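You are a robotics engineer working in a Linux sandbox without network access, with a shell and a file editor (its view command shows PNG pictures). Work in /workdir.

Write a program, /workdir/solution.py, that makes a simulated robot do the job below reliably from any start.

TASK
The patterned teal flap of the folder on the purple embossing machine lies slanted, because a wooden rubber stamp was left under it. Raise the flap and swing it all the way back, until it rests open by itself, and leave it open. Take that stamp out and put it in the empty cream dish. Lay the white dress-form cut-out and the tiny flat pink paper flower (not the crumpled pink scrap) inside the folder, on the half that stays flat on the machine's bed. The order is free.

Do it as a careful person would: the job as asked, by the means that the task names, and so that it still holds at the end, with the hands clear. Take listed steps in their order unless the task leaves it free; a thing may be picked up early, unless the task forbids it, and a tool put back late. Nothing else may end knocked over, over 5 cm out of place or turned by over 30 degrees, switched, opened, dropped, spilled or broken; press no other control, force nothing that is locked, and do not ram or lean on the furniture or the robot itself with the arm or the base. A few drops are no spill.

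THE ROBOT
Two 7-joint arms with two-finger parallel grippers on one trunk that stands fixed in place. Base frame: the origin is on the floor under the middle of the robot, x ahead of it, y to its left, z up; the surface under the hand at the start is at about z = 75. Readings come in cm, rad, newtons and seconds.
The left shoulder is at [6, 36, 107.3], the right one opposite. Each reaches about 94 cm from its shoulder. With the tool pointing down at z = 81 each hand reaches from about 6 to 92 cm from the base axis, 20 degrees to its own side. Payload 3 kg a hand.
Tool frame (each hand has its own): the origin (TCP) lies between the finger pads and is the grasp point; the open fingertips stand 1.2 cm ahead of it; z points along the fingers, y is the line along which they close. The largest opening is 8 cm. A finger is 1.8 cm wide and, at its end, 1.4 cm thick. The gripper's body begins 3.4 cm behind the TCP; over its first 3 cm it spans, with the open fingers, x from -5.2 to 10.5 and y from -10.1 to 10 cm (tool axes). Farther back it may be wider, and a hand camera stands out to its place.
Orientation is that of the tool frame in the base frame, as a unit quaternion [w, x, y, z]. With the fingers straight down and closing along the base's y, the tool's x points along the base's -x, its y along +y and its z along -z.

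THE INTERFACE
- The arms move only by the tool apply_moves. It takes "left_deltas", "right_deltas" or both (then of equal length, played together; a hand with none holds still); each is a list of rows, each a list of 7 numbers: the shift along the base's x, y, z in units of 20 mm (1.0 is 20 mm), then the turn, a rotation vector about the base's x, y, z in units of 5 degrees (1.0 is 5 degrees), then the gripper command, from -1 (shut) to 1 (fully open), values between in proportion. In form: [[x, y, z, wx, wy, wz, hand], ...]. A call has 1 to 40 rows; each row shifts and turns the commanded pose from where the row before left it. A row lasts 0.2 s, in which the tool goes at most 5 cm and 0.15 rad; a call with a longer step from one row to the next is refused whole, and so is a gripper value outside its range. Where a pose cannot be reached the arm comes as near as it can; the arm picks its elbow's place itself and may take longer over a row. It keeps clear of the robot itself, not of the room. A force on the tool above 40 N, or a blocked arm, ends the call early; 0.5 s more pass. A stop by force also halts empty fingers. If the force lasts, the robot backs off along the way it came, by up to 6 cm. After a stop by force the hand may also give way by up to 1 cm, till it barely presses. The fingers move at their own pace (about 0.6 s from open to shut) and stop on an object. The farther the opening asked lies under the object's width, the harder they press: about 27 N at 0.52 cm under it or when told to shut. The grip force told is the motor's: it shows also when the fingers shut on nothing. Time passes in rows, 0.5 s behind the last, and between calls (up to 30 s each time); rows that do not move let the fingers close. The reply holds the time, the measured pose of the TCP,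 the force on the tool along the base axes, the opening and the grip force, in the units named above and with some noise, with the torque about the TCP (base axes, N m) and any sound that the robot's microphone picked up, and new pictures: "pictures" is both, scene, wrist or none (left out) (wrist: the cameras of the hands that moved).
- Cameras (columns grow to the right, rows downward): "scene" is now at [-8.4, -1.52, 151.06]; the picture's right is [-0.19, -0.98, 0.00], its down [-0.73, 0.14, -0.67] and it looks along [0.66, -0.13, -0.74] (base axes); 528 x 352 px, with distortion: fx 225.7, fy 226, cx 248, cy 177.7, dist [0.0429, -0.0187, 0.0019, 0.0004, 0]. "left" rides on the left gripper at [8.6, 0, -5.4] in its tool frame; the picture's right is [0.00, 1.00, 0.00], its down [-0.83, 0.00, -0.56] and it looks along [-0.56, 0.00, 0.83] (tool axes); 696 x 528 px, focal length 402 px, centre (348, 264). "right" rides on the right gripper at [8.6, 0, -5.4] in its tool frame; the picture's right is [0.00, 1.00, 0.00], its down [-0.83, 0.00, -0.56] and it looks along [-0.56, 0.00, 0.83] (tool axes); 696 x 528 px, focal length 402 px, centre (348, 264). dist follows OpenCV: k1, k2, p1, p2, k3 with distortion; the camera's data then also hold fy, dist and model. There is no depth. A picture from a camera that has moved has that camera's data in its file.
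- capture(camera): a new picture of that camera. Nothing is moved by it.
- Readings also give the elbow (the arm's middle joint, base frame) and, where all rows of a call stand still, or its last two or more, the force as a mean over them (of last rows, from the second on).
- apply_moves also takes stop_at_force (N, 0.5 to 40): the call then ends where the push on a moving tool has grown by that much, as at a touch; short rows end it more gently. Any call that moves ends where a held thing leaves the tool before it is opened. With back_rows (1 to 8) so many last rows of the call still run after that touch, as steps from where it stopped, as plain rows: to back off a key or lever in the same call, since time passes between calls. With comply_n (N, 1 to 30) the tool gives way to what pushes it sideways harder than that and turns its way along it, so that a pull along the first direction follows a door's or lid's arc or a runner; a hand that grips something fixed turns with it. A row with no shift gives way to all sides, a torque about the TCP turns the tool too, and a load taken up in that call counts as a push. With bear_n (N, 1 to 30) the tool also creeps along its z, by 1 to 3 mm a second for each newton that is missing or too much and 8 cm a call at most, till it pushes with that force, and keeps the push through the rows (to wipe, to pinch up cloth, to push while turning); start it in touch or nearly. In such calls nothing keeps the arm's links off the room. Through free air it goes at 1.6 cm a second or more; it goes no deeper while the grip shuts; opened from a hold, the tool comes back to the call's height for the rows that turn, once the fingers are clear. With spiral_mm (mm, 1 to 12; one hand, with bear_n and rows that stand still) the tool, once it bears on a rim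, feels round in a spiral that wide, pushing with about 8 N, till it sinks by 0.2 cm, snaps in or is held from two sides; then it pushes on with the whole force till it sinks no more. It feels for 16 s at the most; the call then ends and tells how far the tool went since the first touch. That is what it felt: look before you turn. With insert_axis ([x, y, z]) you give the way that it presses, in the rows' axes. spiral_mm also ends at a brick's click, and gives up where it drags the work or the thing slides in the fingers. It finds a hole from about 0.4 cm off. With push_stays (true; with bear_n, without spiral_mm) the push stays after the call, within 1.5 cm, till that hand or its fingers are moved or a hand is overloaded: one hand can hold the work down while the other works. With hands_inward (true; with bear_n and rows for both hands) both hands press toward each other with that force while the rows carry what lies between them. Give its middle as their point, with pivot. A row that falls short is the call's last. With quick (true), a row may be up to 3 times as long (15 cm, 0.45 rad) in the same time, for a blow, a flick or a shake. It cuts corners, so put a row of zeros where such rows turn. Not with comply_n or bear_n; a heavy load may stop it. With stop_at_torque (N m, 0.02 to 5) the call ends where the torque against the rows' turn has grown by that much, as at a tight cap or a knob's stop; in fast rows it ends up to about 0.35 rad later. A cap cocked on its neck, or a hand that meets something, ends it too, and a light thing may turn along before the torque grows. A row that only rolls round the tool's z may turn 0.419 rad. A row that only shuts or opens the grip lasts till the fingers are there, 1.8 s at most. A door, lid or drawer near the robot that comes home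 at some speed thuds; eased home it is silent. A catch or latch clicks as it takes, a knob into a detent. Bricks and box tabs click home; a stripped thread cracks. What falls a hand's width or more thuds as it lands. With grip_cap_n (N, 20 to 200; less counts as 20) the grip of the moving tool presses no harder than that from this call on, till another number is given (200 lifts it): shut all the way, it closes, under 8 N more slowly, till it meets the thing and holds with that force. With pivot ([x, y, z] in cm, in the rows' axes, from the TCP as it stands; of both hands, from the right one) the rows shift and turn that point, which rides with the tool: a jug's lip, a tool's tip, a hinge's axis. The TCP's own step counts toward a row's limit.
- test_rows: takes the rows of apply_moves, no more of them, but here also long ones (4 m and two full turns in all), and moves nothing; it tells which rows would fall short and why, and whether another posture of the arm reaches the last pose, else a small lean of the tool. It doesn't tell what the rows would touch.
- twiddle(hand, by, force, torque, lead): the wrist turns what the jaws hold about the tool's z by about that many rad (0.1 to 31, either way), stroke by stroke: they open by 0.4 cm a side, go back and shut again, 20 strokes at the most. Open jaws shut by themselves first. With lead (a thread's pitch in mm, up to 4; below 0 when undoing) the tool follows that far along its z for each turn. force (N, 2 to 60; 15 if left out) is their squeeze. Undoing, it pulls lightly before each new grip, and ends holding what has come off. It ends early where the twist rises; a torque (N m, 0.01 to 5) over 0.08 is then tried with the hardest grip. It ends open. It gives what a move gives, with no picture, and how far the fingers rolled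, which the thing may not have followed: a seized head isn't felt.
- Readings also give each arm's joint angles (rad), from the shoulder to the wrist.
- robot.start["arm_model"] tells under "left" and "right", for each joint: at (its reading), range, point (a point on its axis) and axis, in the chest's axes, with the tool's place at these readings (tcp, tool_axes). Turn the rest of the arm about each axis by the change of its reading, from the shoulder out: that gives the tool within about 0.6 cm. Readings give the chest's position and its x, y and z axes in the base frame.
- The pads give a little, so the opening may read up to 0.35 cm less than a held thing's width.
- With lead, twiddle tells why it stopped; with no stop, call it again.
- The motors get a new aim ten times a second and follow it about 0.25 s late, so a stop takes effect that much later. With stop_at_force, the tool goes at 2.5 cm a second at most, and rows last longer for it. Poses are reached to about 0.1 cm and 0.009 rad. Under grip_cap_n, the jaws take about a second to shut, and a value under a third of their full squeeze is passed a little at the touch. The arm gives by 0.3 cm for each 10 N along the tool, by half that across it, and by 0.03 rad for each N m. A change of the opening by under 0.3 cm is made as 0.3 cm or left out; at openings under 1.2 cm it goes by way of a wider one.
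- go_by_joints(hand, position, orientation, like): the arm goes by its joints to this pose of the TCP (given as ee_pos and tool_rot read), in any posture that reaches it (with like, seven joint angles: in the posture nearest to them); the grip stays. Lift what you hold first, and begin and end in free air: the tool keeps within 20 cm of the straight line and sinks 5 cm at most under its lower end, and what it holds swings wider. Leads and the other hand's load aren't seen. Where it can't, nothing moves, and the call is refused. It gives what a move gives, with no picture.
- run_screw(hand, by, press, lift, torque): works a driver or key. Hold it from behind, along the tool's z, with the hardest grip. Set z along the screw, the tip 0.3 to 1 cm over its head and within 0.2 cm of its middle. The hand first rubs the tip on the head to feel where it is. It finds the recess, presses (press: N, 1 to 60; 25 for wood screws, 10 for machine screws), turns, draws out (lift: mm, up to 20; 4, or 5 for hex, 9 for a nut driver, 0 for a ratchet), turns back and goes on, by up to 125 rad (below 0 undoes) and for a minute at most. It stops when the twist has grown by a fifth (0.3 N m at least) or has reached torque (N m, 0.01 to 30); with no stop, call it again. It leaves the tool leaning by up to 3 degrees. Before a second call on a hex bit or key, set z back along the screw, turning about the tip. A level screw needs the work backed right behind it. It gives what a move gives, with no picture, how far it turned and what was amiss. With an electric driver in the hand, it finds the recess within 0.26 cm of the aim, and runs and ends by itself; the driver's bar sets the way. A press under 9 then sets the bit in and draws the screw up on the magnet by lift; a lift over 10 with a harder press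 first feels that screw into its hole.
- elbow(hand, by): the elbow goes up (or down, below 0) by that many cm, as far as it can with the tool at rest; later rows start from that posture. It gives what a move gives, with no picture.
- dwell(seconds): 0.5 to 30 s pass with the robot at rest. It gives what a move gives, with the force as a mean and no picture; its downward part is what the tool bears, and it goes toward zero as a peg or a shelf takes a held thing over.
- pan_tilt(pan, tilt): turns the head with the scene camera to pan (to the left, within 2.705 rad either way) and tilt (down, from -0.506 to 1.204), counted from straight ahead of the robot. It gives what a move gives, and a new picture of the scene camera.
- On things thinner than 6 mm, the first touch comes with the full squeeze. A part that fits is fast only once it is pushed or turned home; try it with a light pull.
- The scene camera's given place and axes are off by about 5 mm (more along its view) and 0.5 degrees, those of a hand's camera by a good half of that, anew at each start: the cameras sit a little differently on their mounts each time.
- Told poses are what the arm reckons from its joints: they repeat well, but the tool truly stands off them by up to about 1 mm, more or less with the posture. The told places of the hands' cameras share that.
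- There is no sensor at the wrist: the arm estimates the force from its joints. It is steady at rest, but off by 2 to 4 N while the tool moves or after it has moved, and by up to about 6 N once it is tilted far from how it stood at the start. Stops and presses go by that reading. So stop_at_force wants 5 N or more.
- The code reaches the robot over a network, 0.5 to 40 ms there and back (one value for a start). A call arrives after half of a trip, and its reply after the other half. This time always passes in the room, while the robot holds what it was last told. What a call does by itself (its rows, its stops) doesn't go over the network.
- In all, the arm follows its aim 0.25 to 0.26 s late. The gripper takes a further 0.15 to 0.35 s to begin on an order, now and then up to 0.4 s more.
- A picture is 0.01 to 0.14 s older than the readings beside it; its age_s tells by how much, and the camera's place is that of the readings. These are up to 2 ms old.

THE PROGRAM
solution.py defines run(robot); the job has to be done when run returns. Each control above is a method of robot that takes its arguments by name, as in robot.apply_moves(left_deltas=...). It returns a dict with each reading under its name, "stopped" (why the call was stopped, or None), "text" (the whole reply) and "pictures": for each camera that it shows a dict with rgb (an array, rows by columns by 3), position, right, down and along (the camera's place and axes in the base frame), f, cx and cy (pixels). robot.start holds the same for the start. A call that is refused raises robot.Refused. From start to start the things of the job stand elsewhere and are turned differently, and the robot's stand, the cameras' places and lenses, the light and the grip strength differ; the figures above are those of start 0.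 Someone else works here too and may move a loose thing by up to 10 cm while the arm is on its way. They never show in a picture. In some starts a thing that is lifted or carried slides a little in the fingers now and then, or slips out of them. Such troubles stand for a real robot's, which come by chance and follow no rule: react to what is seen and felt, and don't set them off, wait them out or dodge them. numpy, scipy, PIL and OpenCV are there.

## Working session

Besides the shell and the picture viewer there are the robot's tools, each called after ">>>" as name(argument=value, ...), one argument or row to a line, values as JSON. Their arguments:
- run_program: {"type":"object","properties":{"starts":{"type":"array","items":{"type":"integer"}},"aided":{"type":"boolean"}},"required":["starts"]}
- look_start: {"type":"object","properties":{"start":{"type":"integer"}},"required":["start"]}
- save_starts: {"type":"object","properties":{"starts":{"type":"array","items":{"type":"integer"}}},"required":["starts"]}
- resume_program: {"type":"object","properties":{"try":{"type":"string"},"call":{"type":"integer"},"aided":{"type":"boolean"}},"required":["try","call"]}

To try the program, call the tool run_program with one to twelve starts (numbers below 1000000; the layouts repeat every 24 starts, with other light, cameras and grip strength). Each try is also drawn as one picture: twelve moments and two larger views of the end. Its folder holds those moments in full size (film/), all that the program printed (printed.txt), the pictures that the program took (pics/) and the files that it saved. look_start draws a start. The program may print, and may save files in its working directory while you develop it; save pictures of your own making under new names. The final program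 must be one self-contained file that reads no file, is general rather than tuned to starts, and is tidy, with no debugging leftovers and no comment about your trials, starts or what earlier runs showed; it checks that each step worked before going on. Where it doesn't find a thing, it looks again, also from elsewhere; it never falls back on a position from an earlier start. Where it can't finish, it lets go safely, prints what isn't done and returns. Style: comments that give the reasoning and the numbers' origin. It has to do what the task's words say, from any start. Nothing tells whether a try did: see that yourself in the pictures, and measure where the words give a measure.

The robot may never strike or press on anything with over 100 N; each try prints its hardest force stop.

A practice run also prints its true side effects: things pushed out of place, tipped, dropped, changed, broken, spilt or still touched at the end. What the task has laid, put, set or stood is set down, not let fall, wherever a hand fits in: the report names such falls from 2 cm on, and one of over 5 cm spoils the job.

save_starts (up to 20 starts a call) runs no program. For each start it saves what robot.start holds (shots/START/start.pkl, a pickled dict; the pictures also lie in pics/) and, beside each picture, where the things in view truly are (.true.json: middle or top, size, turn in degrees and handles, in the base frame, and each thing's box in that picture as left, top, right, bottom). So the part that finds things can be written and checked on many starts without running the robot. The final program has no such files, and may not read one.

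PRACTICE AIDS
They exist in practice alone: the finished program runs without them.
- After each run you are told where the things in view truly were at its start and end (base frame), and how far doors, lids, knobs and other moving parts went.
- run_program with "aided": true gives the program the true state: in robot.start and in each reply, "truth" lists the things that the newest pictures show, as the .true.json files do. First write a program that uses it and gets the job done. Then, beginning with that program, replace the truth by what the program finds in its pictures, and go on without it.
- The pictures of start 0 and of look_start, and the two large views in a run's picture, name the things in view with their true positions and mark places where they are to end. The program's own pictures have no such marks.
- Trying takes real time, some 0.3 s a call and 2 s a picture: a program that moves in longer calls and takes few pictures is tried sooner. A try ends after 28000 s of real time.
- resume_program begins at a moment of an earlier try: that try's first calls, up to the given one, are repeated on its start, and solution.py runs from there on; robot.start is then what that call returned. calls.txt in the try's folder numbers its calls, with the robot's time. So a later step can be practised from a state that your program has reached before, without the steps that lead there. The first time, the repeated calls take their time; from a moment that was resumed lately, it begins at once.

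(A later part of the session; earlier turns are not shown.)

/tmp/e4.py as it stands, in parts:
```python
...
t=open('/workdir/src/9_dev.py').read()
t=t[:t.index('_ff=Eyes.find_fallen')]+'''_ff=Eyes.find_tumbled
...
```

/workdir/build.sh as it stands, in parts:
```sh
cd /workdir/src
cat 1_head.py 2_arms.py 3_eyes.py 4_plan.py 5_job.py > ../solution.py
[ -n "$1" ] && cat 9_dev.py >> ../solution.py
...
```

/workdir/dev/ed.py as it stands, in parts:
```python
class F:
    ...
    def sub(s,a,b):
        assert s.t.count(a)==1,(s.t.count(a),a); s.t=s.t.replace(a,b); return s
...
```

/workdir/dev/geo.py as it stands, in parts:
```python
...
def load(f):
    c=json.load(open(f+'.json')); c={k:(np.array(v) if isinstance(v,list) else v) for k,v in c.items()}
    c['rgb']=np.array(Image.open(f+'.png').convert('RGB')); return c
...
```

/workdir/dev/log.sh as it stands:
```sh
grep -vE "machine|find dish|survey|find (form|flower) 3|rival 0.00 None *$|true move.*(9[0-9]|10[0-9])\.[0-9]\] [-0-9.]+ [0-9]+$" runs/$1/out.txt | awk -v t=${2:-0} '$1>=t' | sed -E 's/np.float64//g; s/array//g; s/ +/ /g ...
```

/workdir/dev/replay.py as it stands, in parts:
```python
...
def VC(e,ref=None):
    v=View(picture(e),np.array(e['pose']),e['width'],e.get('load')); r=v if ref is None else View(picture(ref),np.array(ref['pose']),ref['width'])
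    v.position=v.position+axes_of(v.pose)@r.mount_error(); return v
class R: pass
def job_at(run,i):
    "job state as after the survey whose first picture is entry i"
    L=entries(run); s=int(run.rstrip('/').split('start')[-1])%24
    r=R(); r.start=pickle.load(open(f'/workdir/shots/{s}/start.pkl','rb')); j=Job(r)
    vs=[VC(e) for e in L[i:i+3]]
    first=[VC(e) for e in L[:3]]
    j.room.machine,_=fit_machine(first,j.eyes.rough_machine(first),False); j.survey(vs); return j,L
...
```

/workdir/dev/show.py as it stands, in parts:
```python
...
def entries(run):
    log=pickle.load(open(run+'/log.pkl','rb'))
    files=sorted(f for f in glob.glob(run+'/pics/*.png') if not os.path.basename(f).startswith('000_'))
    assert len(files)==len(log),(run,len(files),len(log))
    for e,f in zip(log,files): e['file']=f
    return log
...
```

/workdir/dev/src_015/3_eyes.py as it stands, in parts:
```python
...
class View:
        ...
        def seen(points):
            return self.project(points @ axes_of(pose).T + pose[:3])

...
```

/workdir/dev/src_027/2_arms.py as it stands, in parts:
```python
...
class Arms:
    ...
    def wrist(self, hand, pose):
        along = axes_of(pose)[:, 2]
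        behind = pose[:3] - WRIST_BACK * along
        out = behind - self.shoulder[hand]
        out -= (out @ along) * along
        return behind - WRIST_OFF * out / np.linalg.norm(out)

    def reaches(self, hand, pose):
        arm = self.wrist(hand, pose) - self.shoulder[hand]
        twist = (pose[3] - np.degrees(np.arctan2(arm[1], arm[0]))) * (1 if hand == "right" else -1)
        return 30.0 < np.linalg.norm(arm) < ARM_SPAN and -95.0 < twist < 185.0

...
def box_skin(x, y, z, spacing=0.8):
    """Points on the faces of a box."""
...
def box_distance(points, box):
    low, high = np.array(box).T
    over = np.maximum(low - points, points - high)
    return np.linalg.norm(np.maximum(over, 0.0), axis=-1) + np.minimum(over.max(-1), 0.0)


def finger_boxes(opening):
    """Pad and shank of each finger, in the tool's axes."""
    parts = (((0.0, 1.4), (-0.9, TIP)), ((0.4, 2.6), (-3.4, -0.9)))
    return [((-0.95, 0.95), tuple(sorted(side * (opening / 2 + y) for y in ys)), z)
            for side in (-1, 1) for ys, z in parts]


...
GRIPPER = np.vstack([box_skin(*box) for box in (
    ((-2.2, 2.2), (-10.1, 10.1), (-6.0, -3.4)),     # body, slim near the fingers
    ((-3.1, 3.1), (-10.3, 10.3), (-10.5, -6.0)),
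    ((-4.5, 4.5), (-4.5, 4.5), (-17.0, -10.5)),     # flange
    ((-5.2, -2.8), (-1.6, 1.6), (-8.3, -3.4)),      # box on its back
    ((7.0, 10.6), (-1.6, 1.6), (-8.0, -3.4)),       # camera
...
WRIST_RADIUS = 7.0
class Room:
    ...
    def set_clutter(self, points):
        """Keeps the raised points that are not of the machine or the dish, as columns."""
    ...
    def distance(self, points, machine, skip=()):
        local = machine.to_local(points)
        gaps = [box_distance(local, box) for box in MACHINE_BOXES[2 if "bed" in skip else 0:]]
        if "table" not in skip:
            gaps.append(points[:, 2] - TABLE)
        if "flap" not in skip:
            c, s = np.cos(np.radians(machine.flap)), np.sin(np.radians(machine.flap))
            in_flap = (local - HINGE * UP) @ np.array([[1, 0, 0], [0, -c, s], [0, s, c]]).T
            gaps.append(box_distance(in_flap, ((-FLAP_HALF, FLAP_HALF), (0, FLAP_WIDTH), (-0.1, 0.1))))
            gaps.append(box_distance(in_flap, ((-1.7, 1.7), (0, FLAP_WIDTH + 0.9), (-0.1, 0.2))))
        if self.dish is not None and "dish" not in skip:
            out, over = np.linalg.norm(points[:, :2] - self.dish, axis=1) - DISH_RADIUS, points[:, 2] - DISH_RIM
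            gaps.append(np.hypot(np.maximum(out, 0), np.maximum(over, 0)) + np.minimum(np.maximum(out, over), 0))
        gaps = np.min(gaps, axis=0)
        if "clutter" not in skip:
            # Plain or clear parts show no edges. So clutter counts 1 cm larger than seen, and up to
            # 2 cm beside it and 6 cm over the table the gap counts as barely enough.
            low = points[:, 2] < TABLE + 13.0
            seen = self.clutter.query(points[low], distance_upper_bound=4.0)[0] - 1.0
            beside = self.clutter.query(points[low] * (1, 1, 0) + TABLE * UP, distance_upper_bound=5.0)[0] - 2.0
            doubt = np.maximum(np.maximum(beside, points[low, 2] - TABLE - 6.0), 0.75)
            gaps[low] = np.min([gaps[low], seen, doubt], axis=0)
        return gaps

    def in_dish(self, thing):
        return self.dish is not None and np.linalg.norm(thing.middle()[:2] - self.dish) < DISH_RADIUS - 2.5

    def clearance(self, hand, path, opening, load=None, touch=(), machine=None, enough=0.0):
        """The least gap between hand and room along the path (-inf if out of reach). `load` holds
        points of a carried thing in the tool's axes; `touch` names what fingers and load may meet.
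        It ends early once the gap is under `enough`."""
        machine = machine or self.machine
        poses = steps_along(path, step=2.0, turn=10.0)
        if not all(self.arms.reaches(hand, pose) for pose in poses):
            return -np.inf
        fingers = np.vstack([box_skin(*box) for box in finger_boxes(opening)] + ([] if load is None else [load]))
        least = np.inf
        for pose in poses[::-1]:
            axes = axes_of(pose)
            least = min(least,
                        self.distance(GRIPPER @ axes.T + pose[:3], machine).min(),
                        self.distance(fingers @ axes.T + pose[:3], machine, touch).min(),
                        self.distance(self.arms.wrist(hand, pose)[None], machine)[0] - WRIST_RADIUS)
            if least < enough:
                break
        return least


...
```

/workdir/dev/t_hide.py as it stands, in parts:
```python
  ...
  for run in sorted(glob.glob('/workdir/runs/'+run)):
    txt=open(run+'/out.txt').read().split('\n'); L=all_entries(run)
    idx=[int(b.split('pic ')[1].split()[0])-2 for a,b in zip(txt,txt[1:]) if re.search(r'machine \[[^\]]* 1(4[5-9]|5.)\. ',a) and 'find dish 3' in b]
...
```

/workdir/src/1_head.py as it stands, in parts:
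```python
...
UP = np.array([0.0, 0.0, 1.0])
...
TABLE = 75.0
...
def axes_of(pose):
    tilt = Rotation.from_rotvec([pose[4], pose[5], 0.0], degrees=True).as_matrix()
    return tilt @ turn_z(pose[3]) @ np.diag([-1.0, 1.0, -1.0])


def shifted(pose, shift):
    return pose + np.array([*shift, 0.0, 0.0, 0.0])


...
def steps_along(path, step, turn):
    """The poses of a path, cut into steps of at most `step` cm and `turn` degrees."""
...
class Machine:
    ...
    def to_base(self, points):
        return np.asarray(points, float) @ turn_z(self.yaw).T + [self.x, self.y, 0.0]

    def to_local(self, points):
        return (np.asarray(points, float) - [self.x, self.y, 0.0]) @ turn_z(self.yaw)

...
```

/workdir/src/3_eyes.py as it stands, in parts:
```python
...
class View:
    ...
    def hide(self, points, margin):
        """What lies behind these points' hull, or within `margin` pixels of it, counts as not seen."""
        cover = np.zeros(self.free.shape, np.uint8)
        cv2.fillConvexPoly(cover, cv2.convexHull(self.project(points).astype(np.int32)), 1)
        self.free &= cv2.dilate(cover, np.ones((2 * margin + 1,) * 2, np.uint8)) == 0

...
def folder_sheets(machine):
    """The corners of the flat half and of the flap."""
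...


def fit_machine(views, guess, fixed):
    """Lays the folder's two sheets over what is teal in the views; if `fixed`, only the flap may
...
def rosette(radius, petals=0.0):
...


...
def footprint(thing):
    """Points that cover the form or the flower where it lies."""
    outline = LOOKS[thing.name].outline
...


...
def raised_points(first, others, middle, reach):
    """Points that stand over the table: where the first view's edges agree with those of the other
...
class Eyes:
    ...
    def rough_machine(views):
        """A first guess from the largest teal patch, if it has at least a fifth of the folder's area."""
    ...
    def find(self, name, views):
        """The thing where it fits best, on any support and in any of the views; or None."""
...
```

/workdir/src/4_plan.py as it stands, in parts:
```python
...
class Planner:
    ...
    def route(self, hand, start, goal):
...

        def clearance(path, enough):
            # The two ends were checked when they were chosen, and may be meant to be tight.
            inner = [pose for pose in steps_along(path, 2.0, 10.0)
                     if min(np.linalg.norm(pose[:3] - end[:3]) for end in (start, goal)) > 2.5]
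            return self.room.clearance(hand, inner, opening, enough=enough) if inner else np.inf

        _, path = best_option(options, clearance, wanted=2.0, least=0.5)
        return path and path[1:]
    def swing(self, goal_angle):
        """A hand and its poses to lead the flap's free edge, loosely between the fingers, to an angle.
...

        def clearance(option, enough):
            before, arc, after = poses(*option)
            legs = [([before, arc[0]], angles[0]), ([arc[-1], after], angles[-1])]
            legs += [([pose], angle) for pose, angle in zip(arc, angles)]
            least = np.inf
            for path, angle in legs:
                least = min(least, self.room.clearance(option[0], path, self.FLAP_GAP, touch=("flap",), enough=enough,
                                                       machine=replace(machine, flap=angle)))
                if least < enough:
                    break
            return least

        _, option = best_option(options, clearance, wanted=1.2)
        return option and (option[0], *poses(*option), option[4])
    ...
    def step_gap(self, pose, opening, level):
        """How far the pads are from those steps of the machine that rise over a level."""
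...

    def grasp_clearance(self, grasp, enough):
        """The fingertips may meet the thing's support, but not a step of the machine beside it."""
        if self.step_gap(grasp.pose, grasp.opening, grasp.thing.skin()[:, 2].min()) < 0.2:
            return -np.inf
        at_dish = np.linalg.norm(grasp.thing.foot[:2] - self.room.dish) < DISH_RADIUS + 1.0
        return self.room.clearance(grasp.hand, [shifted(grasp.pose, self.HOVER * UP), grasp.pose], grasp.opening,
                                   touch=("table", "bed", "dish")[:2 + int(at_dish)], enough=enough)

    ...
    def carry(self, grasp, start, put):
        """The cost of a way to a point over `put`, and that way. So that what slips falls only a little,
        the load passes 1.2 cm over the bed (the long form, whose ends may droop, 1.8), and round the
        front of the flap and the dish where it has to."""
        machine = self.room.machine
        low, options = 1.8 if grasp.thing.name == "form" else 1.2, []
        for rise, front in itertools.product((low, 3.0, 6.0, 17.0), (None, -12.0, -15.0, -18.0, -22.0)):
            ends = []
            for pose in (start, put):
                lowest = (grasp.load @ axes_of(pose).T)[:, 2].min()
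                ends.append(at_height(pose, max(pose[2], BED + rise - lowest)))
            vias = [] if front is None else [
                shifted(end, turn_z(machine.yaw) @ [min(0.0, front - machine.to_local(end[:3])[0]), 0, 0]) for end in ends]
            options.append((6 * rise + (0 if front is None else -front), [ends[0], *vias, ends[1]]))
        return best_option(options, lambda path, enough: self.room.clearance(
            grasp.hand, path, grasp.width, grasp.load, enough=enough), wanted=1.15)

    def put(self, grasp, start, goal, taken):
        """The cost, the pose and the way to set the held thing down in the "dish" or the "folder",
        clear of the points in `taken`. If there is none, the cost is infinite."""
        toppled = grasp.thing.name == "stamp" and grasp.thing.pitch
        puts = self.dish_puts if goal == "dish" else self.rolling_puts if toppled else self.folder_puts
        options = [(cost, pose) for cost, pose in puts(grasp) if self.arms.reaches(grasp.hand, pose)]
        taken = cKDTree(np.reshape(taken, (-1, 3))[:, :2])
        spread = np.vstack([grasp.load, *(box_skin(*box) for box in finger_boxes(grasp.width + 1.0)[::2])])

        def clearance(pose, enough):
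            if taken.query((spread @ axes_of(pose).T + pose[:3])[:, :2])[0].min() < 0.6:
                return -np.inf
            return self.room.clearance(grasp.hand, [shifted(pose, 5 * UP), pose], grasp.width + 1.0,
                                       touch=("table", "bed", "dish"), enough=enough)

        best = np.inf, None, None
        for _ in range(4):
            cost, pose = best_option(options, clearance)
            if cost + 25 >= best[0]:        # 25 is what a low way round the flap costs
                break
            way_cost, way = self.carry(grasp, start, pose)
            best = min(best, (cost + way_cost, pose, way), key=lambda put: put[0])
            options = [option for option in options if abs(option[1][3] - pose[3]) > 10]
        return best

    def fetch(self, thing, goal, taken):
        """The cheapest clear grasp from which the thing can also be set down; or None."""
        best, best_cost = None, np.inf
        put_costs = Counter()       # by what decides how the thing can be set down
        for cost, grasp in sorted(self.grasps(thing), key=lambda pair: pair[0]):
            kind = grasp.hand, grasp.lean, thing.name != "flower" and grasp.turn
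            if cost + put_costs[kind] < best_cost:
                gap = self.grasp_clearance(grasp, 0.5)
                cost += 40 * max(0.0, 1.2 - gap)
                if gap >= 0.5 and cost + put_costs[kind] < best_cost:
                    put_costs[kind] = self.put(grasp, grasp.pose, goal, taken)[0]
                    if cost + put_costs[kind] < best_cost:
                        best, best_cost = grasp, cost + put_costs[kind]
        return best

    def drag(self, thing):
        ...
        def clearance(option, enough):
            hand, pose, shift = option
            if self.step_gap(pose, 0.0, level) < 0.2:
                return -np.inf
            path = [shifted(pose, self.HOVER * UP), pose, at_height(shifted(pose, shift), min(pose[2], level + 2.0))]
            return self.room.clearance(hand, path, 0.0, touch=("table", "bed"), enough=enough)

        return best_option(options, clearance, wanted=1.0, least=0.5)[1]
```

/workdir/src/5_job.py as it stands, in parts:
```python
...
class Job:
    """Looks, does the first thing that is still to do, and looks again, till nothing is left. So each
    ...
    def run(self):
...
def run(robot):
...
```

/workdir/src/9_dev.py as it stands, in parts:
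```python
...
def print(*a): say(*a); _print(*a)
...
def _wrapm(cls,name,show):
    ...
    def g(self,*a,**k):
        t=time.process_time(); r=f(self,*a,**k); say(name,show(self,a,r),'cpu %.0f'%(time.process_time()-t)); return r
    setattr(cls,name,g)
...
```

View /workdir/dev/a.png

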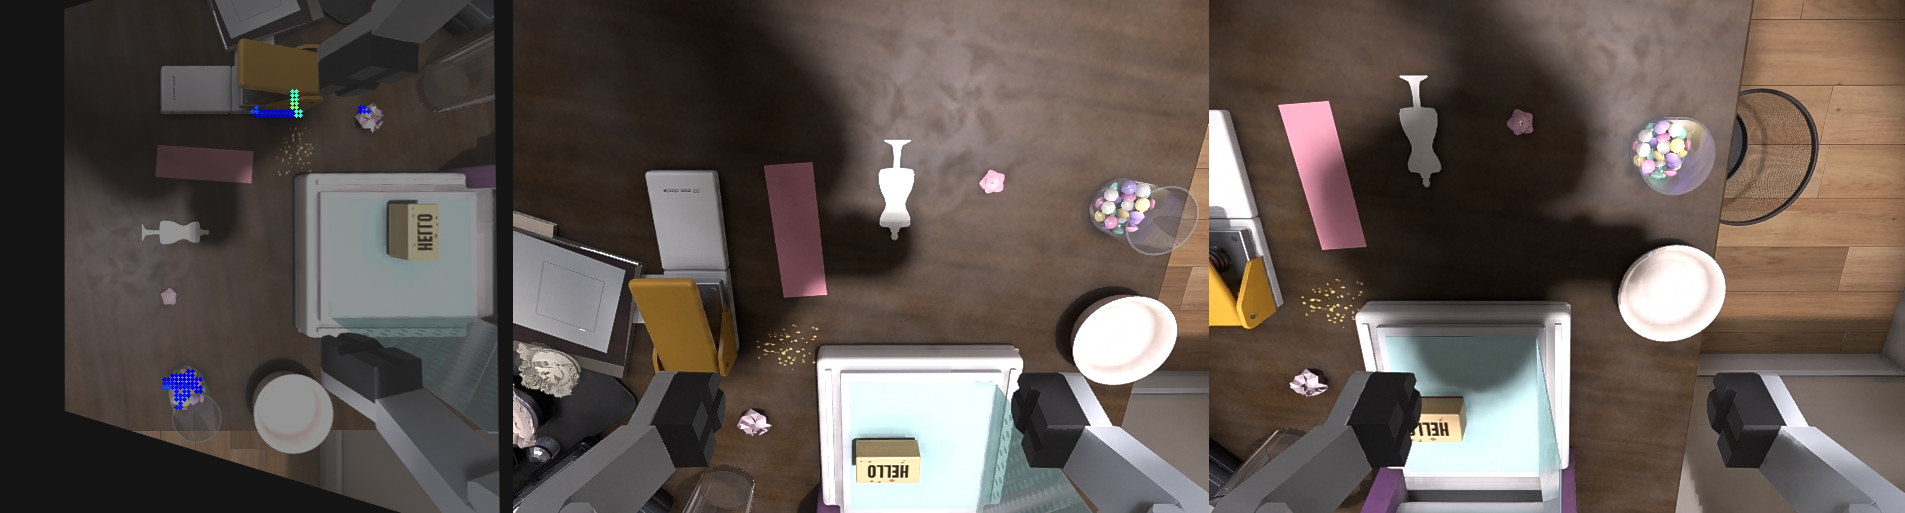

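```bash
cd /workdir/dev; cat > t_tub.py <<'E'
from replay import *
j,L=job_at('/workdir/runs/045_start107',3)
g=j.plan.fetch(j.stamp,'dish',())
print(g.hand,g.pose)
c,pose,way=j.plan.put(g,g.pose,'dish',())
print(c,pose); print(np.array(way))
tub=np.array([58,14.])
def d(P): 
    o=np.linalg.norm(P[:,:2]-tub,axis=1)-2.6; v=P[:,2]-80.5
    return (np.hypot(np.maximum(o,0),np.maximum(v,0))+np.minimum(np.maximum(o,v),0)).min()
for p in steps_along(way,2,10):
    A=axes_of(p); f=np.vstack([box_skin(*b) for b in finger_boxes(g.width)])
    print(p,[round(d(X@A.T+p[:3]),1) for X in (GRIPPER,f,g.load)],[round(j.room.distance(X@A.T+p[:3],j.room.machine).min(),1) for X in (GRIPPER,f,g.load)])
E
python3 t_tub.py; grep -n "" ../runs/045_start107/calls.txt | sed -n 30,60p | cut -c1-150
```

```text
right [ 80.54  -5.67  81.57   0.     8.   -10.  ]
49.643533549526886 [69.62 15.27 79.6  75.    9.66 -2.59]
[[ 80.54  -5.67  83.16   0.     8.   -10.  ]
 [ 58.93  -5.56  83.16   0.     8.   -10.  ]
 [ 59.04  15.32  82.78  75.     9.66  -2.59]
 [ 69.62  15.27  82.78  75.     9.66  -2.59]]
[ 80.54  -5.67  83.16   0.     8.   -10.  ] [np.float64(19.6), np.float64(23.5), np.float64(24.2)] [np.float64(1.4), np.float64(2.3), np.float64(1.2)]
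[ 78.57  -5.66  83.16   0.     8.   -10.  ] [np.float64(18.7), np.float64(21.9), np.float64(22.6)] [np.float64(1.4), np.float64(2.3), np.float64(1.2)]
[ 76.61  -5.65  83.16   0.     8.   -10.  ] [np.float64(17.5), np.float64(20.4), np.float64(21.2)] [np.float64(1.4), np.float64(2.3), np.float64(1.2)]
[ 74.65  -5.64  83.16   0.     8.   -10.  ] [np.float64(16.1), np.float64(18.9), np.float64(19.8)] [np.float64(1.4), np.float64(2.3), np.float64(1.2)]
[ 72.68  -5.63  83.16   0.     8.   -10.  ] [np.float64(14.7), np.float64(17.6), np.float64(18.5)] [np.float64(1.5), np.float64(2.3), np.float64(1.2)]
[ 70.72  -5.62  83.16   0.     8.   -10.  ] [np.float64(13.4), np.float64(16.3), np.float64(17.3)] [np.float64(1.8), np.float64(2.7), np.float64(1.2)]
[ 68.75  -5.61  83.16   0.     8.   -10.  ] [np.float64(12.3), np.float64(15.2), np.float64(16.3)] [np.float64(3.3), np.float64(3.4), np.float64(1.9)]
[ 66.79  -5.6   83.16   0.     8.   -10.  ] [np.float64(11.4), np.float64(14.2), np.float64(15.4)] [np.float64(3.7), np.float64(4.9), np.float64(3.4)]
[ 64.82  -5.59  83.16   0.     8.   -10.  ] [np.float64(10.8), np.float64(13.4), np.float64(14.6)] [np.float64(3.9), np.float64(6.2), np.float64(4.9)]
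[ 62.86  -5.58  83.16   0.     8.   -10.  ] [np.float64(10.3), np.float64(12.8), np.float64(14.1)] [np.float64(4.3), np.float64(6.2), np.float64(5.1)]
[ 60.9   -5.57  83.16   0.     8.   -10.  ] [np.float64(10.2), np.float64(12.4), np.float64(13.8)] [np.float64(9.4), np.float64(6.2), np.float64(5.1)]
[ 58.93  -5.56  83.16   0.     8.   -10.  ] [np.float64(10.3), np.float64(12.3), np.float64(13.7)] [np.float64(9.4), np.float64(6.2), np.float64(5.1)]
[58.94 -3.66 83.12  6.82  8.15 -9.33] [np.float64(9.1), np.float64(10.6), np.float64(11.8)] [np.float64(9.4), np.float64(6.3), np.float64(5.1)]
[58.95 -1.76 83.09 13.64  8.3  -8.65] [np.float64(8.1), np.float64(8.9), np.float64(9.8)] [np.float64(6.7), np.float64(6.3), np.float64(5.1)]
[58.96  0.14 83.06 20.45  8.45 -7.98] [np.float64(7.4), np.float64(7.0), np.float64(7.8)] [np.float64(6.2), np.float64(6.3), np.float64(5.1)]
[58.97  2.04 83.02 27.27  8.6  -7.3 ] [np.float64(7.0), np.float64(5.3), np.float64(5.9)] [np.float64(5.8), np.float64(6.4), np.float64(5.1)]
[58.98  3.93 82.99 34.09  8.75 -6.63] [np.float64(6.8), np.float64(3.7), np.float64(4.0)] [np.float64(5.6), np.float64(2.4), np.float64(5.1)]
[58.99  5.83 82.95 40.91  8.91 -5.96] [np.float64(6.5), np.float64(2.3), np.float64(2.1)] [np.float64(5.3), np.float64(1.2), np.float64(1.2)]
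[59.    7.73 82.92 47.73  9.06 -5.28] [np.float64(6.2), np.float64(1.6), np.float64(0.3)] [np.float64(5.1), np.float64(0.8), np.float64(0.8)]
[59.01  9.63 82.88 54.55  9.21 -4.61] [np.float64(5.9), np.float64(1.3), np.float64(-0.3)] [np.float64(4.5), np.float64(0.8), np.float64(0.8)]
[59.02 11.53 82.85 61.36  9.36 -3.94] [np.float64(5.6), np.float64(1.1), np.float64(-0.3)] [np.float64(4.6), np.float64(0.8), np.float64(0.8)]
[59.03 13.42 82.82 68.18  9.51 -3.26] [np.float64(5.3), np.float64(1.0), np.float64(-0.4)] [np.float64(4.7), np.float64(0.8), np.float64(0.8)]
[59.04 15.32 82.78 75.    9.66 -2.59] [np.float64(5.2), np.float64(0.9), np.float64(-0.4)] [np.float64(3.9), np.float64(0.8), np.float64(0.8)]
[60.8  15.31 82.78 75.    9.66 -2.59] [np.float64(5.2), np.float64(0.9), np.float64(-0.4)] [np.float64(3.8), np.float64(0.8), np.float64(0.8)]
[62.56 15.3  82.78 75.    9.66 -2.59] [np.float64(5.2), np.float64(0.9), np.float64(-0.4)] [np.float64(2.7), np.float64(0.8), np.float64(0.8)]
[64.33 15.3  82.78 75.    9.66 -2.59] [np.float64(5.2), np.float64(0.9), np.float64(0.6)] [np.float64(1.9), np.float64(0.8), np.float64(0.8)]
[66.09 15.29 82.78 75.    9.66 -2.59] [np.float64(5.2), np.float64(1.8), np.float64(2.4)] [np.float64(1.9), np.float64(0.8), np.float64(0.9)]
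[67.85 15.28 82.78 75.    9.66 -2.59] [np.float64(5.2), np.float64(3.3), np.float64(4.1)] [np.float64(1.9), np.float64(1.5), np.float64(2.0)]
[69.62 15.27 82.78 75.    9.66 -2.59] [np.float64(5.2), np.float64(4.7), np.float64(5.9)] [np.float64(1.8), np.float64(2.5), np.float64(2.0)]
30:30 82.5 s apply_moves
31:31 84.5 s apply_moves
32:32 85.8 s apply_moves
33:33 88.5 s apply_moves
34:34 91.5 s apply_moves
35:35 93.2 s apply_moves
36:36 93.2 s capture
37:37 94.7 s apply_moves
38:38 96.8 s apply_moves
39:39 98.3 s apply_moves
40:40 99.8 s apply_moves
41:41 101.2 s apply_moves
42:42 105.3 s apply_moves
43:43 105.3 s capture
44:44 107.3 s apply_moves
45:45 107.3 s capture
46:46 109.2 s apply_moves
47:47 109.2 s capture
48:48 119.0 s apply_moves
49:49 122.7 s apply_moves
50:50 124.2 s apply_moves
51:51 126.6 s apply_moves
52:52 128.3 s apply_moves
53:53 131.2 s apply_moves
54:54 132.7 s apply_moves
55:55 135.2 s apply_moves
56:56 136.7 s apply_moves
57:57 138.2 s apply_moves
58:58 141.8 s apply_moves
59:59 144.7 s apply_moves
60:60 144.8 s capture
```

```bash
cd /workdir/dev; cat > t_clut.py <<'E'
from replay import *
import glob
from multiprocessing import Pool
def one(run):
    L=entries(run); out=[]
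    s=int(run.split('start')[-1])%24
    r=R(); r.start=pickle.load(open(f'/workdir/shots/{s}/start.pkl','rb')); j=Job(r)
    first=[VC(e) for e in L[:3]]
    m,_=fit_machine(first,j.eyes.rough_machine(first),False); j.room.machine=m
    idx=[i for i in range(len(L)-2) if all(L[i+k]['tag']=='view_from' for k in range(3)) and abs(m.to_local(L[i]['pose'][:3])[1]+12)<2.5 and L[i]['pose'][2]>100]
    for i in idx[:5]:
        vs=[VC(e) for e in L[i:i+3]]; T={t['name']:t for e in L[:i+3] for t in e['truth']}
        j.room.machine,_=fit_machine(vs,m,True); j.room.dish=np.array(T['bead dish']['centre'][:2])
        for v in vs: v.hide(folder_sheets(j.room.machine)[1],3)
        P=raised_points(vs[1],vs[::2],m.to_base([-14,-6,TABLE]),32.); j.room.set_clutter(P); C=j.room.clutter.data
        tub=np.array(T['bead tub']['centre'][:2]); ring=tub+rosette(2.6)
        d=cKDTree(C[:,:2]).query(ring)[0]
        near=np.linalg.norm(C[:,:2]-tub,axis=1)<3.5
        out.append('%d:%.1f/%.1f'%(i,d.max(),C[near,2].max(initial=0)))
    return run[-12:],out,{k:(T[k]['centre'],T[k]['size'],T[k]['foot_top_z']) for k in T if 'punch' in k} if s==4 else ''
if __name__=='__main__':
    with Pool(2) as p:
        for r in p.map(one,sorted(glob.glob('/workdir/runs/%s_*'%sys.argv[1]))): print(*r)
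E
time python3 t_clut.py 045
```

```text
multiprocessing.pool.RemoteTraceback: 
"""
Traceback (most recent call last):
  File "/workdir/dev/t_clut.py", line 20, in one
    return run[-12:],out,{k:(T[k]['centre'],T[k]['size'],T[k]['foot_top_z']) for k in T if 'punch' in k} if s==4 else ''
                                            ~~~~^^^^^^^^
KeyError: 'size'
"""

The above exception was the direct cause of the following exception:

Traceback (most recent call last):
  File "/workdir/dev/t_clut.py", line 23, in <module>
    for r in p.map(one,sorted(glob.glob('/workdir/runs/%s_*'%sys.argv[1]))): print(*r)
             ~~~~~^^^^^^^^^^^^^^^^^^^^^^^^^^^^^^^^^^^^^^^^^^^^^^^^^^^^^^^^^
KeyError: 'size'

real	1m27.991s
user	2m24.799s
sys	0m14.890s
```

```bash
cd /workdir/dev; sed -i "s/{k:(T\[k\]\['centre'\],T\[k\]\['size'\],T\[k\]\['foot_top_z'\])/{k:T[k]/" t_clut.py; time python3 t_clut.py 045
```

```text
045_start100 ['0:2.2/76.0', '3:1.6/80.5', '8:2.1/80.0', '11:1.6/80.0', '15:1.8/80.0'] {'punch lever': {'name': 'punch lever', 'centre': [66.8, -17.5, 80.6], 'handles': [[63.5, -17.5, 81.9]], 'moves': 'turns', 'axis': [0.0, -1.0, 0.0], 'pivot': [71.0, -17.5, 79.0], 'now': -0.0, 'shut_open': [0.0, 20.0]}, 'punch ram': {'name': 'punch ram', 'centre': [66.5, -17.5, 78.6], 'moves': 'slides', 'axis': [0.0, 0.0, -1.0], 'now': -0.0, 'shut_open': [0.0, 1.6]}, 'circle punch': {'name': 'circle punch', 'centre': [63.5, -19.5, 77.5], 'size': [10.1, 17.0, 5.1], 'yaw': -90.0, 'tilt': 0, 'foot_top_z': [75.0, 80.1]}}
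045_start101 ['0:2.0/76.5', '3:1.5/81.0', '8:1.5/80.5', '11:1.6/80.5', '15:1.6/76.5'] 
045_start102 ['0:1.6/76.5', '3:1.6/77.0', '8:1.5/77.0', '11:1.5/77.0', '15:1.6/76.5'] 
045_start103 ['0:1.0/77.0', '3:1.1/77.0', '7:1.0/77.0', '12:1.1/77.0', '15:1.0/77.0'] 
045_start104 ['0:1.2/77.0', '3:1.5/77.0', '8:1.2/81.0', '11:1.2/77.0', '15:1.2/81.0'] 
045_start105 ['0:1.8/76.5', '3:1.2/77.0', '8:1.2/76.5', '11:1.2/77.0', '15:1.2/77.0'] 
045_start106 ['0:2.6/76.0', '3:2.6/76.0', '8:1.8/76.0', '11:2.4/76.0', '15:1.8/76.0'] 
045_start107 ['0:1.2/77.0', '3:1.5/77.0', '8:2.5/76.5', '11:2.3/77.0', '15:2.2/76.5'] 
045_start108 ['0:1.6/80.0', '3:1.6/76.5', '8:1.6/76.5', '11:1.8/80.0', '15:2.6/80.0'] 
045_start109 ['0:1.1/80.5', '3:1.2/76.5', '8:1.5/76.5', '11:1.1/76.5', '15:1.5/76.5'] 
045_start110 ['0:1.6/76.5', '3:1.5/76.5', '7:1.7/76.5', '12:1.5/76.5', '15:1.2/76.5'] 
045_start111 ['0:1.6/77.0', '3:1.6/80.5', '8:1.5/77.0', '11:1.5/80.5', '15:1.6/80.5'] 
real	1m24.645s
user	2m28.871s
sys	0m15.894s
```

```bash
cd /workdir; cp -r src dev/src_045; PYTHONPATH=/workdir/dev python3 - <<'E'
from ed import *
import re
s=open('/workdir/src/2_arms.py').read()
a=s.index('        gaps = np.min(gaps, axis=0)\n        if "clutter" not in skip:')
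b=s.index('    def in_dish(self, thing):')
s=s[:a]+'''        if "clutter" not in skip:       # it counts 1 cm larger than seen
            gaps.append(self.clutter.query(points, distance_upper_bound=4.0)[0] - 1.0)
        return np.min(gaps, axis=0)

    def doubt(self, points):
        """Plain or clear parts show no edges: of the bead tub, 5.5 cm high, only the beads may be seen. This
        is how deep the points go into the space up to 3 cm beside seen clutter and 7 cm over the table."""
        low = points[points[:, 2] < TABLE + 7.0]
        beside = self.clutter.query(low * (1, 1, 0) + TABLE * UP, distance_upper_bound=3.0)[0]
        return np.minimum(3.0 - beside, TABLE + 7.0 - low[:, 2]).max(initial=0.0)

'''+s[b:]
a=s.index('    def clearance(self, hand, path')
s=s[:a]+'''    def risk(self, hand, path, opening, wanted, least=0.7, load=None, touch=(), machine=None):
        """The cost of passing close to things: 40 for each cm that the least gap along the path is under
        `wanted`, 100 for each cm of doubt. It is infinite out of reach, and for a gap under `least`, which
        covers the error of what is seen and of the hand's shape. `load` holds points of a carried thing
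        in the tool's axes; `touch` names what fingers and load may meet."""
        machine = machine or self.machine
        poses = steps_along(path, step=2.0, turn=10.0)
        if not all(self.arms.reaches(hand, pose) for pose in poses):
            return np.inf
        fingers = np.vstack([box_skin(*box) for box in finger_boxes(opening)] + ([] if load is None else [load]))
        gap, doubt = wanted, 0.0
        for pose in poses[::-1]:
            body, ends = (points @ axes_of(pose).T + pose[:3] for points in (GRIPPER, fingers))
            gap = min(gap, self.distance(body, machine).min(), self.distance(ends, machine, touch).min(),
                      self.distance(self.arms.wrist(hand, pose)[None], machine)[0] - WRIST_RADIUS)
            if gap < least:
                return np.inf
            doubt = max(doubt, self.doubt(body), self.doubt(ends))
        return 40 * (wanted - gap) + 100 * doubt


def best_option(options, risk):
    """Of (cost, option) pairs, the one that is cheapest with its risk added; (inf, None) if none will do."""
    best, best_cost = None, np.inf
    for cost, option in sorted(options, key=lambda pair: pair[0]):
        if cost >= best_cost:
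            break
        cost += risk(option)
        if cost < best_cost:
            best, best_cost = option, cost
    return best_cost, best


'''
open('/workdir/src/2_arms.py','w').write(s)
with F('4_plan.py') as f:
    f.sub('''        def clearance(path, enough):
            # The two ends''','''        def risk(path):
            # The two ends''')
    f.sub('''            return self.room.clearance(hand, inner, opening, enough=enough) if inner else np.inf

        _, path = best_option(options, clearance, wanted=2.0, least=0.5)''','''            return self.room.risk(hand, inner, opening, wanted=2.0, least=0.5) if inner else 0.0

        _, path = best_option(options, risk)''')
    f.sub('''        def clearance(option, enough):
            before, arc, after = poses(*option)''','''        def risk(option):
            before, arc, after = poses(*option)''')
    f.sub('''            least = np.inf
            for path, angle in legs:
                least = min(least, self.room.clearance(option[0], path, self.FLAP_GAP, touch=("flap",), enough=enough,
                                                       machine=replace(machine, flap=angle)))
                if least < enough:
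                    break
            return least

        _, option = best_option(options, clearance, wanted=1.2)''','''            worst = 0.0
            for path, angle in legs:
                if worst < np.inf:
                    worst = max(worst, self.room.risk(option[0], path, self.FLAP_GAP, wanted=1.2, touch=("flap",),
                                                      machine=replace(machine, flap=angle)))
            return worst

        _, option = best_option(options, risk)''')
    f.sub('''    def grasp_clearance(self, grasp, enough):''','''    def grasp_risk(self, grasp):''')
    f.sub('''            return -np.inf
        at_dish''','''            return np.inf
        at_dish''')
    f.sub('''        return self.room.clearance(grasp.hand, [shifted(grasp.pose, self.HOVER * UP), grasp.pose], grasp.opening,
                                   touch=("table", "bed", "dish")[:2 + int(at_dish)], enough=enough)''','''        return self.room.risk(grasp.hand, [shifted(grasp.pose, self.HOVER * UP), grasp.pose], grasp.opening,
                              wanted=1.2, least=0.5, touch=("table", "bed", "dish")[:2 + int(at_dish)])''')
    f.sub('''        return best_option(options, lambda path, enough: self.room.clearance(
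            grasp.hand, path, grasp.width, grasp.load, enough=enough), wanted=1.15)''','''        return best_option(options, lambda path: self.room.risk(grasp.hand, path, grasp.width, wanted=1.15, load=grasp.load))''')
    f.sub('''        def clearance(pose, enough):''','''        def risk(pose):''')
    f.sub('''                return -np.inf
            return self.room.clearance(grasp.hand, [shifted(pose, 5 * UP), pose], grasp.width + 1.0,
                                       touch=("table", "bed", "dish"), enough=enough)''','''                return np.inf
            return self.room.risk(grasp.hand, [shifted(pose, 5 * UP), pose], grasp.width + 1.0, wanted=1.5,
                                  touch=("table", "bed", "dish"))''')
    f.sub('cost, pose = best_option(options, clearance)','cost, pose = best_option(options, risk)')
    f.sub('''                gap = self.grasp_clearance(grasp, 0.5)
                cost += 40 * max(0.0, 1.2 - gap)
                if gap >= 0.5 and cost + put_costs[kind] < best_cost:''','''                cost += self.grasp_risk(grasp)
                if cost + put_costs[kind] < best_cost:''')
    f.sub('''        def clearance(option, enough):
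            hand, pose, shift = option
            if self.step_gap(pose, 0.0, level) < 0.2:
                return -np.inf''','''        def risk(option):
            hand, pose, shift = option
            if self.step_gap(pose, 0.0, level) < 0.2:
                return np.inf''')
    f.sub('''            return self.room.clearance(hand, path, 0.0, touch=("table", "bed"), enough=enough)

        return best_option(options, clearance, wanted=1.0, least=0.5)[1]''','''            return self.room.risk(hand, path, 0.0, wanted=1.0, least=0.5, touch=("table", "bed"))

        return best_option(options, risk)[1]''')
E
grep -n "clearance" src/*.py dev/t_base.py dev/t_land.py; cat dev/t_base.py; cd dev; python3 t_tub.py | head -8
```

```text
from replay import *
import glob,os,replay
_m=match; FI=[]
def m2(view,colour,*a):
    r=_m(view,colour,*a)
    if colour==(0.02,-0.02): FI.append(r[0][0])
    return r
replay.match=m2
def test(run,i,n):
    L=all_entries('/workdir/runs/'+run); s=int(run.split('start')[-1])%24
    r=R(); r.start=pickle.load(open(f'/workdir/shots/{s}/start.pkl','rb')); j=Job(r)
    e=L[i+n-1]; j.room.machine=Machine(**e['machine']); j.room.dish=e['dish']; FI.clear()
    th=j.eyes.find('flower',[VC(e) for e in L[i:i+n]]); t=e['known']['paper flower']
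    print(run,i,n,'tilt',t['tilt'],j.room.machine.to_local(t['centre']).round(1),th and ('fit %.2f'%th.fit,th.face_down,np.round(FI,2),'err',th.middle()-t['centre']),flush=True)
for a in sys.argv[1:]:
    run,i,n=a.split(':'); test(run,int(i),int(n))
right [80.64 -5.67 81.58  0.    8.   -5.  ]
47.34069477851217 [ 69.4   15.37  79.93 -30.     0.64  -8.22]
[[ 80.64  -5.67  83.17   0.     8.    -5.  ]
 [ 65.93  -5.59  83.17   0.     8.    -5.  ]
 [ 66.04  15.39  83.07 -30.     0.64  -8.22]
 [ 69.4   15.37  83.07 -30.     0.64  -8.22]]
[80.64 -5.67 83.17  0.    8.   -5.  ] [np.float64(20.0), np.float64(23.7), np.float64(24.2)] [np.float64(1.4), np.float64(2.4), np.float64(1.2)]
[78.8  -5.66 83.17  0.    8.   -5.  ] [np.float64(19.1), np.float64(22.2), np.float64(22.7)] [np.float64(1.4), np.float64(2.4), np.float64(1.2)]
```

```bash
cd /workdir/dev; cat > t_plans.py <<'E'
from replay import *
import glob,os
from multiprocessing import Pool
def gaps(T,hand,path,opening,load=None):
    tub=np.array(T['bead tub']['centre'][:2]); c=np.array(T['circle punch']['centre'])
    best=[99,99]
    f=np.vstack([GRIPPER]+[box_skin(*b) for b in finger_boxes(opening)]+([] if load is None else [load]))
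    for p in steps_along(path,1,5):
        P=f@axes_of(p).T+p[:3]
        o=np.linalg.norm(P[:,:2]-tub,axis=1)-2.6; v=P[:,2]-80.5
        best[0]=min(best[0],(np.hypot(np.maximum(o,0),np.maximum(v,0))+np.minimum(np.maximum(o,v),0)).min())
        best[1]=min(best[1],box_distance(P-c*(1,1,0),((-8.5,8.5),(-5.05,5.05),(75,82.5))).min())
    return np.array(best)
def one(run):
    L=entries(run); T={t['name']:t for e in L[:6] for t in e['truth']}
    t0=time.process_time(); j,_=job_at(run,3); out=[]; m=j.room.machine
    def sw(a):
        p=j.plan.swing(a); out.append('sw%d %s'%(a,p and (p[0][0]+str(gaps(T,p[0],[p[1],*p[2],p[3]],4.5).round(1)))))
    def fe(th,goal,taken):
        g=j.plan.fetch(th,goal,taken)
        if not g: return out.append(th.name+' NONE')
        c,pose,way=j.plan.put(g,g.pose,goal,taken)
        out.append('%s %s c%.0f z%.1f %s'%(th.name,g.hand[0],c,way[1][2],gaps(T,g.hand,[g.pose,*way,pose],g.width,g.load).round(1)))
        return replace(th,foot=pose[:3]+axes_of(pose)@g.foot,yaw=pose[3]-g.turn)
    fe(j.stamp,'dish',()); sw(150); j.room.machine=replace(m,flap=150.)
    form=fe(j.eyes.find('form',j.views),'folder',()); fe(j.eyes.find('flower',j.views),'folder',footprint(form))
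    return run[-12:],int(run.split('start')[-1])%24,*out,'cpu %.0f'%(time.process_time()-t0)
if __name__=='__main__':
    by={}
    for r in sorted(glob.glob('/workdir/runs/0*_start*')):
        if os.path.exists(r+'/log.pkl') and os.path.exists(r+'/out.txt'):
            try: L=pickle.load(open(r+'/log.pkl','rb'))
            except Exception: continue
            o=open(r+'/out.txt').read()
            if len(L)>18 and L[0].get('truth') and 'pose' in L[0] and o.split()[0].isdigit() and int(o.split()[0])<15 and all(e['tag']=='view_from' for e in L[:6]): by[int(r.split('start')[-1])%24]=r
    with Pool(2) as p:
        for r in p.imap(one,[by[k] for k in sorted(by)]): print(*r,flush=True)
E
time python3 t_plans.py
```

```text
/018_start24 0 stamp r c38 z83.2 [2.  4.1] sw150 l[ 9.7 20.4] form r c11 z81.9 [6.3 4.1] flower r c8 z81.3 [3.  9.2] cpu 29
/018_start25 1 stamp r c27 z83.2 [2.5 4.2] sw150 l[ 9.5 20.5] form r c11 z81.9 [6.2 4.3] flower r c8 z81.3 [3.1 9.3] cpu 33
/016_start26 2 stamp r c25 z83.2 [2.4 4.1] sw150 l[ 9.6 20.6] form r c11 z81.9 [6.5 3.9] flower r c8 z81.3 [3.  9.1] cpu 30
/018_start27 3 stamp r c29 z83.1 [2.  3.7] sw150 l[ 9.5 19.8] form r c29 z82.3 [6.3 4.1] flower r c17 z81.4 [2.8 9. ] cpu 22
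045_start100 4 stamp l c45 z84.9 [3.  4.7] sw150 l[ 9.6 20.3] form r c38 z82.6 [6.5 4. ] flower l c8 z81.3 [3.3 9.1] cpu 38
045_start101 5 stamp r c38 z83.2 [1.8 4.2] sw150 l[ 9.5 20.4] form r c11 z81.9 [6.4 4.1] flower r c8 z81.3 [3.4 9.2] cpu 31
045_start102 6 stamp l c24 z83.2 [2.5 4. ] sw150 l[ 9.4 20.4] form r c11 z81.9 [6.3 4.2] flower r c8 z81.3 [3.1 9.2] cpu 35
045_start103 7 stamp r c45 z85.0 [3.1 5.2] sw150 l[ 9.7 20.8] form r c11 z81.9 [6.3 4.2] flower r c8 z81.3 [3.  9.2] cpu 29
045_start104 8 stamp l c19 z83.2 [2.7 3.9] sw150 l[ 9.5 21.1] form l c20 z82.1 [6.3 4.2] flower l c8 z81.3 [3.1 9.3] cpu 23
045_start105 9 stamp r c48 z83.2 [2.6 4. ] sw150 l[ 9.7 20.7] form r c20 z82.1 [6.4 4.1] flower r c17 z81.4 [3.3 9. ] cpu 35
045_start106 10 stamp l c24 z83.2 [2.5 3.9] sw150 l[ 9.3 20. ] form l c11 z81.9 [6.5 3.9] flower r c8 z81.3 [3.1 9.1] cpu 33
045_start107 11 stamp r c47 z83.2 [2.9 4.1] sw150 l[ 9.6 20.8] form r c20 z82.1 [6.3 4.1] flower r c17 z81.4 [3.3 9.1] cpu 32
045_start108 12 stamp r c24 z83.2 [2.5 4.2] sw150 l[ 9.4 20.4] form r c11 z81.9 [6.4 4. ] flower r c8 z81.3 [2.9 9.2] cpu 27
045_start109 13 stamp r c23 z83.2 [2.4 4.2] sw150 l[ 9.6 20.5] form r c11 z81.9 [6.3 4.1] flower r c8 z81.3 [3.1 9.2] cpu 29
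045_start110 14 stamp r c53 z83.2 [1.7 4.2] sw150 l[ 9.5 20.4] form r c20 z82.1 [6.3 4.1] flower r c8 z81.3 [3.2 9.2] cpu 33
045_start111 15 stamp r c24 z83.2 [2.7 3.9] sw150 l[ 9.5 20.7] form r c11 z81.9 [6.4 4.1] flower r c8 z81.3 [2.9 9.2] cpu 28
/018_start41 17 stamp l c34 z84.8 [1.8 3.9] sw150 l[ 9.4 20.5] form r c20 z82.1 [6.4 4. ] flower r c8 z81.3 [3.3 9.3] cpu 33
/013_start42 18 stamp r c66 z85.0 [2.8 5.1] sw150 l[ 9.6 20.1] form r c47 z82.8 [6.4 4. ] flower r c39 z81.5 [2.9 8.8] cpu 30
/018_start44 20 stamp l c24 z83.2 [2.7 4.1] sw150 l[ 9.5 20.9] form r c11 z81.9 [6.3 4.1] flower r c8 z81.3 [3.2 9.4] cpu 29
/018_start45 21 stamp r c22 z83.2 [2.4 4.2] sw150 l[ 9.5 20.6] form r c11 z81.9 [6.3 4.2] flower r c8 z81.3 [3.1 9.4] cpu 29
/016_start22 22 stamp r c19 z83.2 [3.2 4.2] sw150 l[ 9.7 20.9] form r c11 z81.9 [6.3 4.1] flower r c8 z81.3 [2.9 9.3] cpu 23
/018_start47 23 stamp r c19 z83.2 [3.5 4.2] sw150 l[ 9.6 20.5] form r c11 z81.9 [6.2 4.2] flower r c8 z81.3 [3.1 9.3] cpu 22
real	5m34.799s
user	10m47.025s
sys	0m5.015s
```

```bash
cd /workdir; bash dev/log.sh 045_start110 150 60; cat runs/045_start110/printed.txt | tail -5
```

```text
151 find stamp 3 pic 14 fit 0.51 rival 0.15 (([70.34, 14.52, 76.2 ]), 50) [-0.16 -0.18 0.4 ]
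151 swing (150.0, ('left', ([77.9 , 5.64, 90.98, -0.04, -8.03, -7.94]), ([ 77.99, 14.44, 85.05, 0.03, -35.01, -1.76])))
192 find stamp 3 pic 17 fit 0.50 rival 0.16 (([70.34, 14.52, 76.2 ]), 50) [-0.16 -0.18 0.4 ]
192 fetch ('form', 'folder', (150.0), ('right', ([57.34, -5. , 76.2 , 0. , 0. , 0. ]), (2.52)))
210 find form 1 pic 18 fit 0.60 rival 0.18 (([57.3, -5. , 75. ]), 0) [ 0. -0. 0.]
219 touch right [57.3 -4.95 76.26] F [-2.9, -0.9, 0.0]
222 pick (True, 2.45, 16.4, None)
227 MOVE right stopped in row 10 (right hand): the held thing left the tool; the commanded pose is now the measured off [-4.64 0.01 -0.1 0.14 -0.25 0.36]
233 true move chipboard dress form [56.8, -5.0, 75.2] -> [70.0, -5.6, 75.2] -177.0 0
237 find stamp 3 pic 21 fit 0.51 rival 0.16 (([70.34, 14.52, 76.2 ]), 50) [-0.16 -0.18 0.4 ]
237 fetch ('form', 'folder', (150.0), None)
237 drag ('form', ([-10.84, -10.25, 75.15]), ('right', ([-11.19, -10.25, 76.5 ]), ([0., 0., 0.]), ([-5., 0., 0.])))
265 touch right [69.58 -6.22 76.54] F [-1.2, 0.2, 0.2]
273 MOVE right stopped in row 35 (right hand): the force on the tool passed its limit at 40 N (the readings are fro off [ 0.92 -0.09 -0.41 -0.23 0.23 -0.23]
279 true move chipboard dress form [70.0, -5.6, 75.2] -> [68.1, -5.5, 75.2] -177.0 0
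283 find stamp 3 pic 24 fit 0.51 rival 0.16 (([70.34, 14.52, 76.2 ]), 50) [-0.16 -0.18 0.4 ]
283 fetch ('form', 'folder', (150.0), None)
283 drag ('form', ([-12.68, -10.19, 75.15]), ('right', ([-12.68, -10.19, 76.5 ]), ([0., 0., 0.]), ([-5., 0., 0.])))
310 touch right [68.09 -6.14 76.56] F [-1.3, -0.5, 0.5]
320 MOVE right None off [ 0.43 -0.06 -0.41 0. -0.34 -0.57]
322 MOVE right None off [-0.52 0.02 -0.54 0.11 0.11 0.46]
326 true move chipboard dress form [68.1, -5.5, 75.2] -> [67.9, -5.8, 75.2] 173.0 0
330 find stamp 3 pic 27 fit 0.51 rival 0.17 (([70.34, 14.52, 76.2 ]), 50) [-0.16 -0.18 0.4 ]
330 fetch ('form', 'folder', (150.0), None)
330 drag ('form', ([-13.07, -10.47, 75.15]), ('right', ([-13.07, -10.47, 76.5 ]), ([0., 0., 0.]), ([-5., 0., 0.])))
355 touch right [67.72 -6.35 76.56] F [-2.6, 0.8, -1.7]
366 MOVE right None off [-0.28 -0.01 -0.51 0. 0.11 0.46]
370 true move chipboard dress form [67.9, -5.8, 75.2] -> [64.6, -5.7, 75.2] 171.0 0
374 find stamp 3 pic 30 fit 0.51 rival 0.15 (([70.34, 14.52, 76.2 ]), 50) [-0.16 -0.18 0.4 ]
374 fetch ('form', 'folder', (150.0), ('right', ([64.42, -6.24, 76.2 , 40. , 0. , 0. ]), (2.52)))
391 find form 1 pic 31 fit 0.56 rival 0.16 (([64.54, -6.24, 75. ]), 262) [ 0.02 -0.05 0. ]
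400 touch right [64.63 -6.27 76.22] F [-1.8, 1.5, 1.2]
404 pick (True, 2.52, 18.3, None)
411 touch right [79.42 -5.37 80.2 ] F [-1.6, -0.2, 0.5]
415 set_down (([79.43, -5.38, 80.1 , -0.6 , 1.16, -2.77]), 2.52)
420 true move chipboard dress form [64.6, -5.7, 75.2] -> [82.1, -6.0, 79.0] 74.0 0
423 find stamp 3 pic 34 fit 0.51 rival 0.17 (([70.34, 14.52, 76.2 ]), 50) [-0.16 -0.18 0.4 ]
423 fetch ('flower', 'folder', (150.0), ('right', ([55.94, 2.96, 76.2 , 39. , 0. , 0. ]), 2.0))
440 find flower 1 pic 35 fit 0.52 rival 0.16 (([55.94, 2.96, 75. ]), 52) [-0.06 -0.04 0. ]
448 touch right [55.97 2.97 76.22] F [-2.1, 0.0, -0.5]
451 pick (True, 1.81, 18.4, None)
454 MOVE right stopped in row 5 (right hand): the held thing left the tool; the commanded pose is now the measured off [-12.82 2.02 -0.02 -12.82 -0.05 0.11]
461 true move paper flower [56.0, 3.0, 75.3] -> [59.7, 3.5, 75.2] -113.0 0
465 find stamp 3 pic 38 fit 0.51 rival 0.15 (([70.34, 14.52, 76.2 ]), 50) [-0.16 -0.18 0.4 ]
465 fetch ('flower', 'folder', (150.0), ('right', ([59.62, 3.48, 76.2 , 58. , 0. , 0. ]), 2.0))
482 find flower 1 pic 39 fit 0.52 rival 0.14 (([59.62, 3.56, 75. ]), 28) [-0.08 0.06 0. ]
490 touch right [59.63 3.58 76.24] F [-1.2, 0.7, 2.0]
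493 pick (True, 1.78, 18.7, None)
500 touch right [76.97 -0.4 80.17] F [-1.7, 0.3, 1.0]
503 set_down (([76.84, -0.33, 80.1 , 60. , 0. , 0. ]), 1.78)
508 true move paper flower [59.7, 3.5, 75.2] -> [76.8, -0.3, 79.1] -112.0 0
512 find stamp 3 pic 42 fit 0.51 rival 0.17 (([70.3 , 14.52, 76.2 ]), 50) [-0.2 -0.18 0.4 ]
512 Done: the flap lies open, the stamp is in the dish, the form and the flower are in the folder.
Done: the flap lies open, the stamp is in the dish, the form and the flower are in the folder.
```

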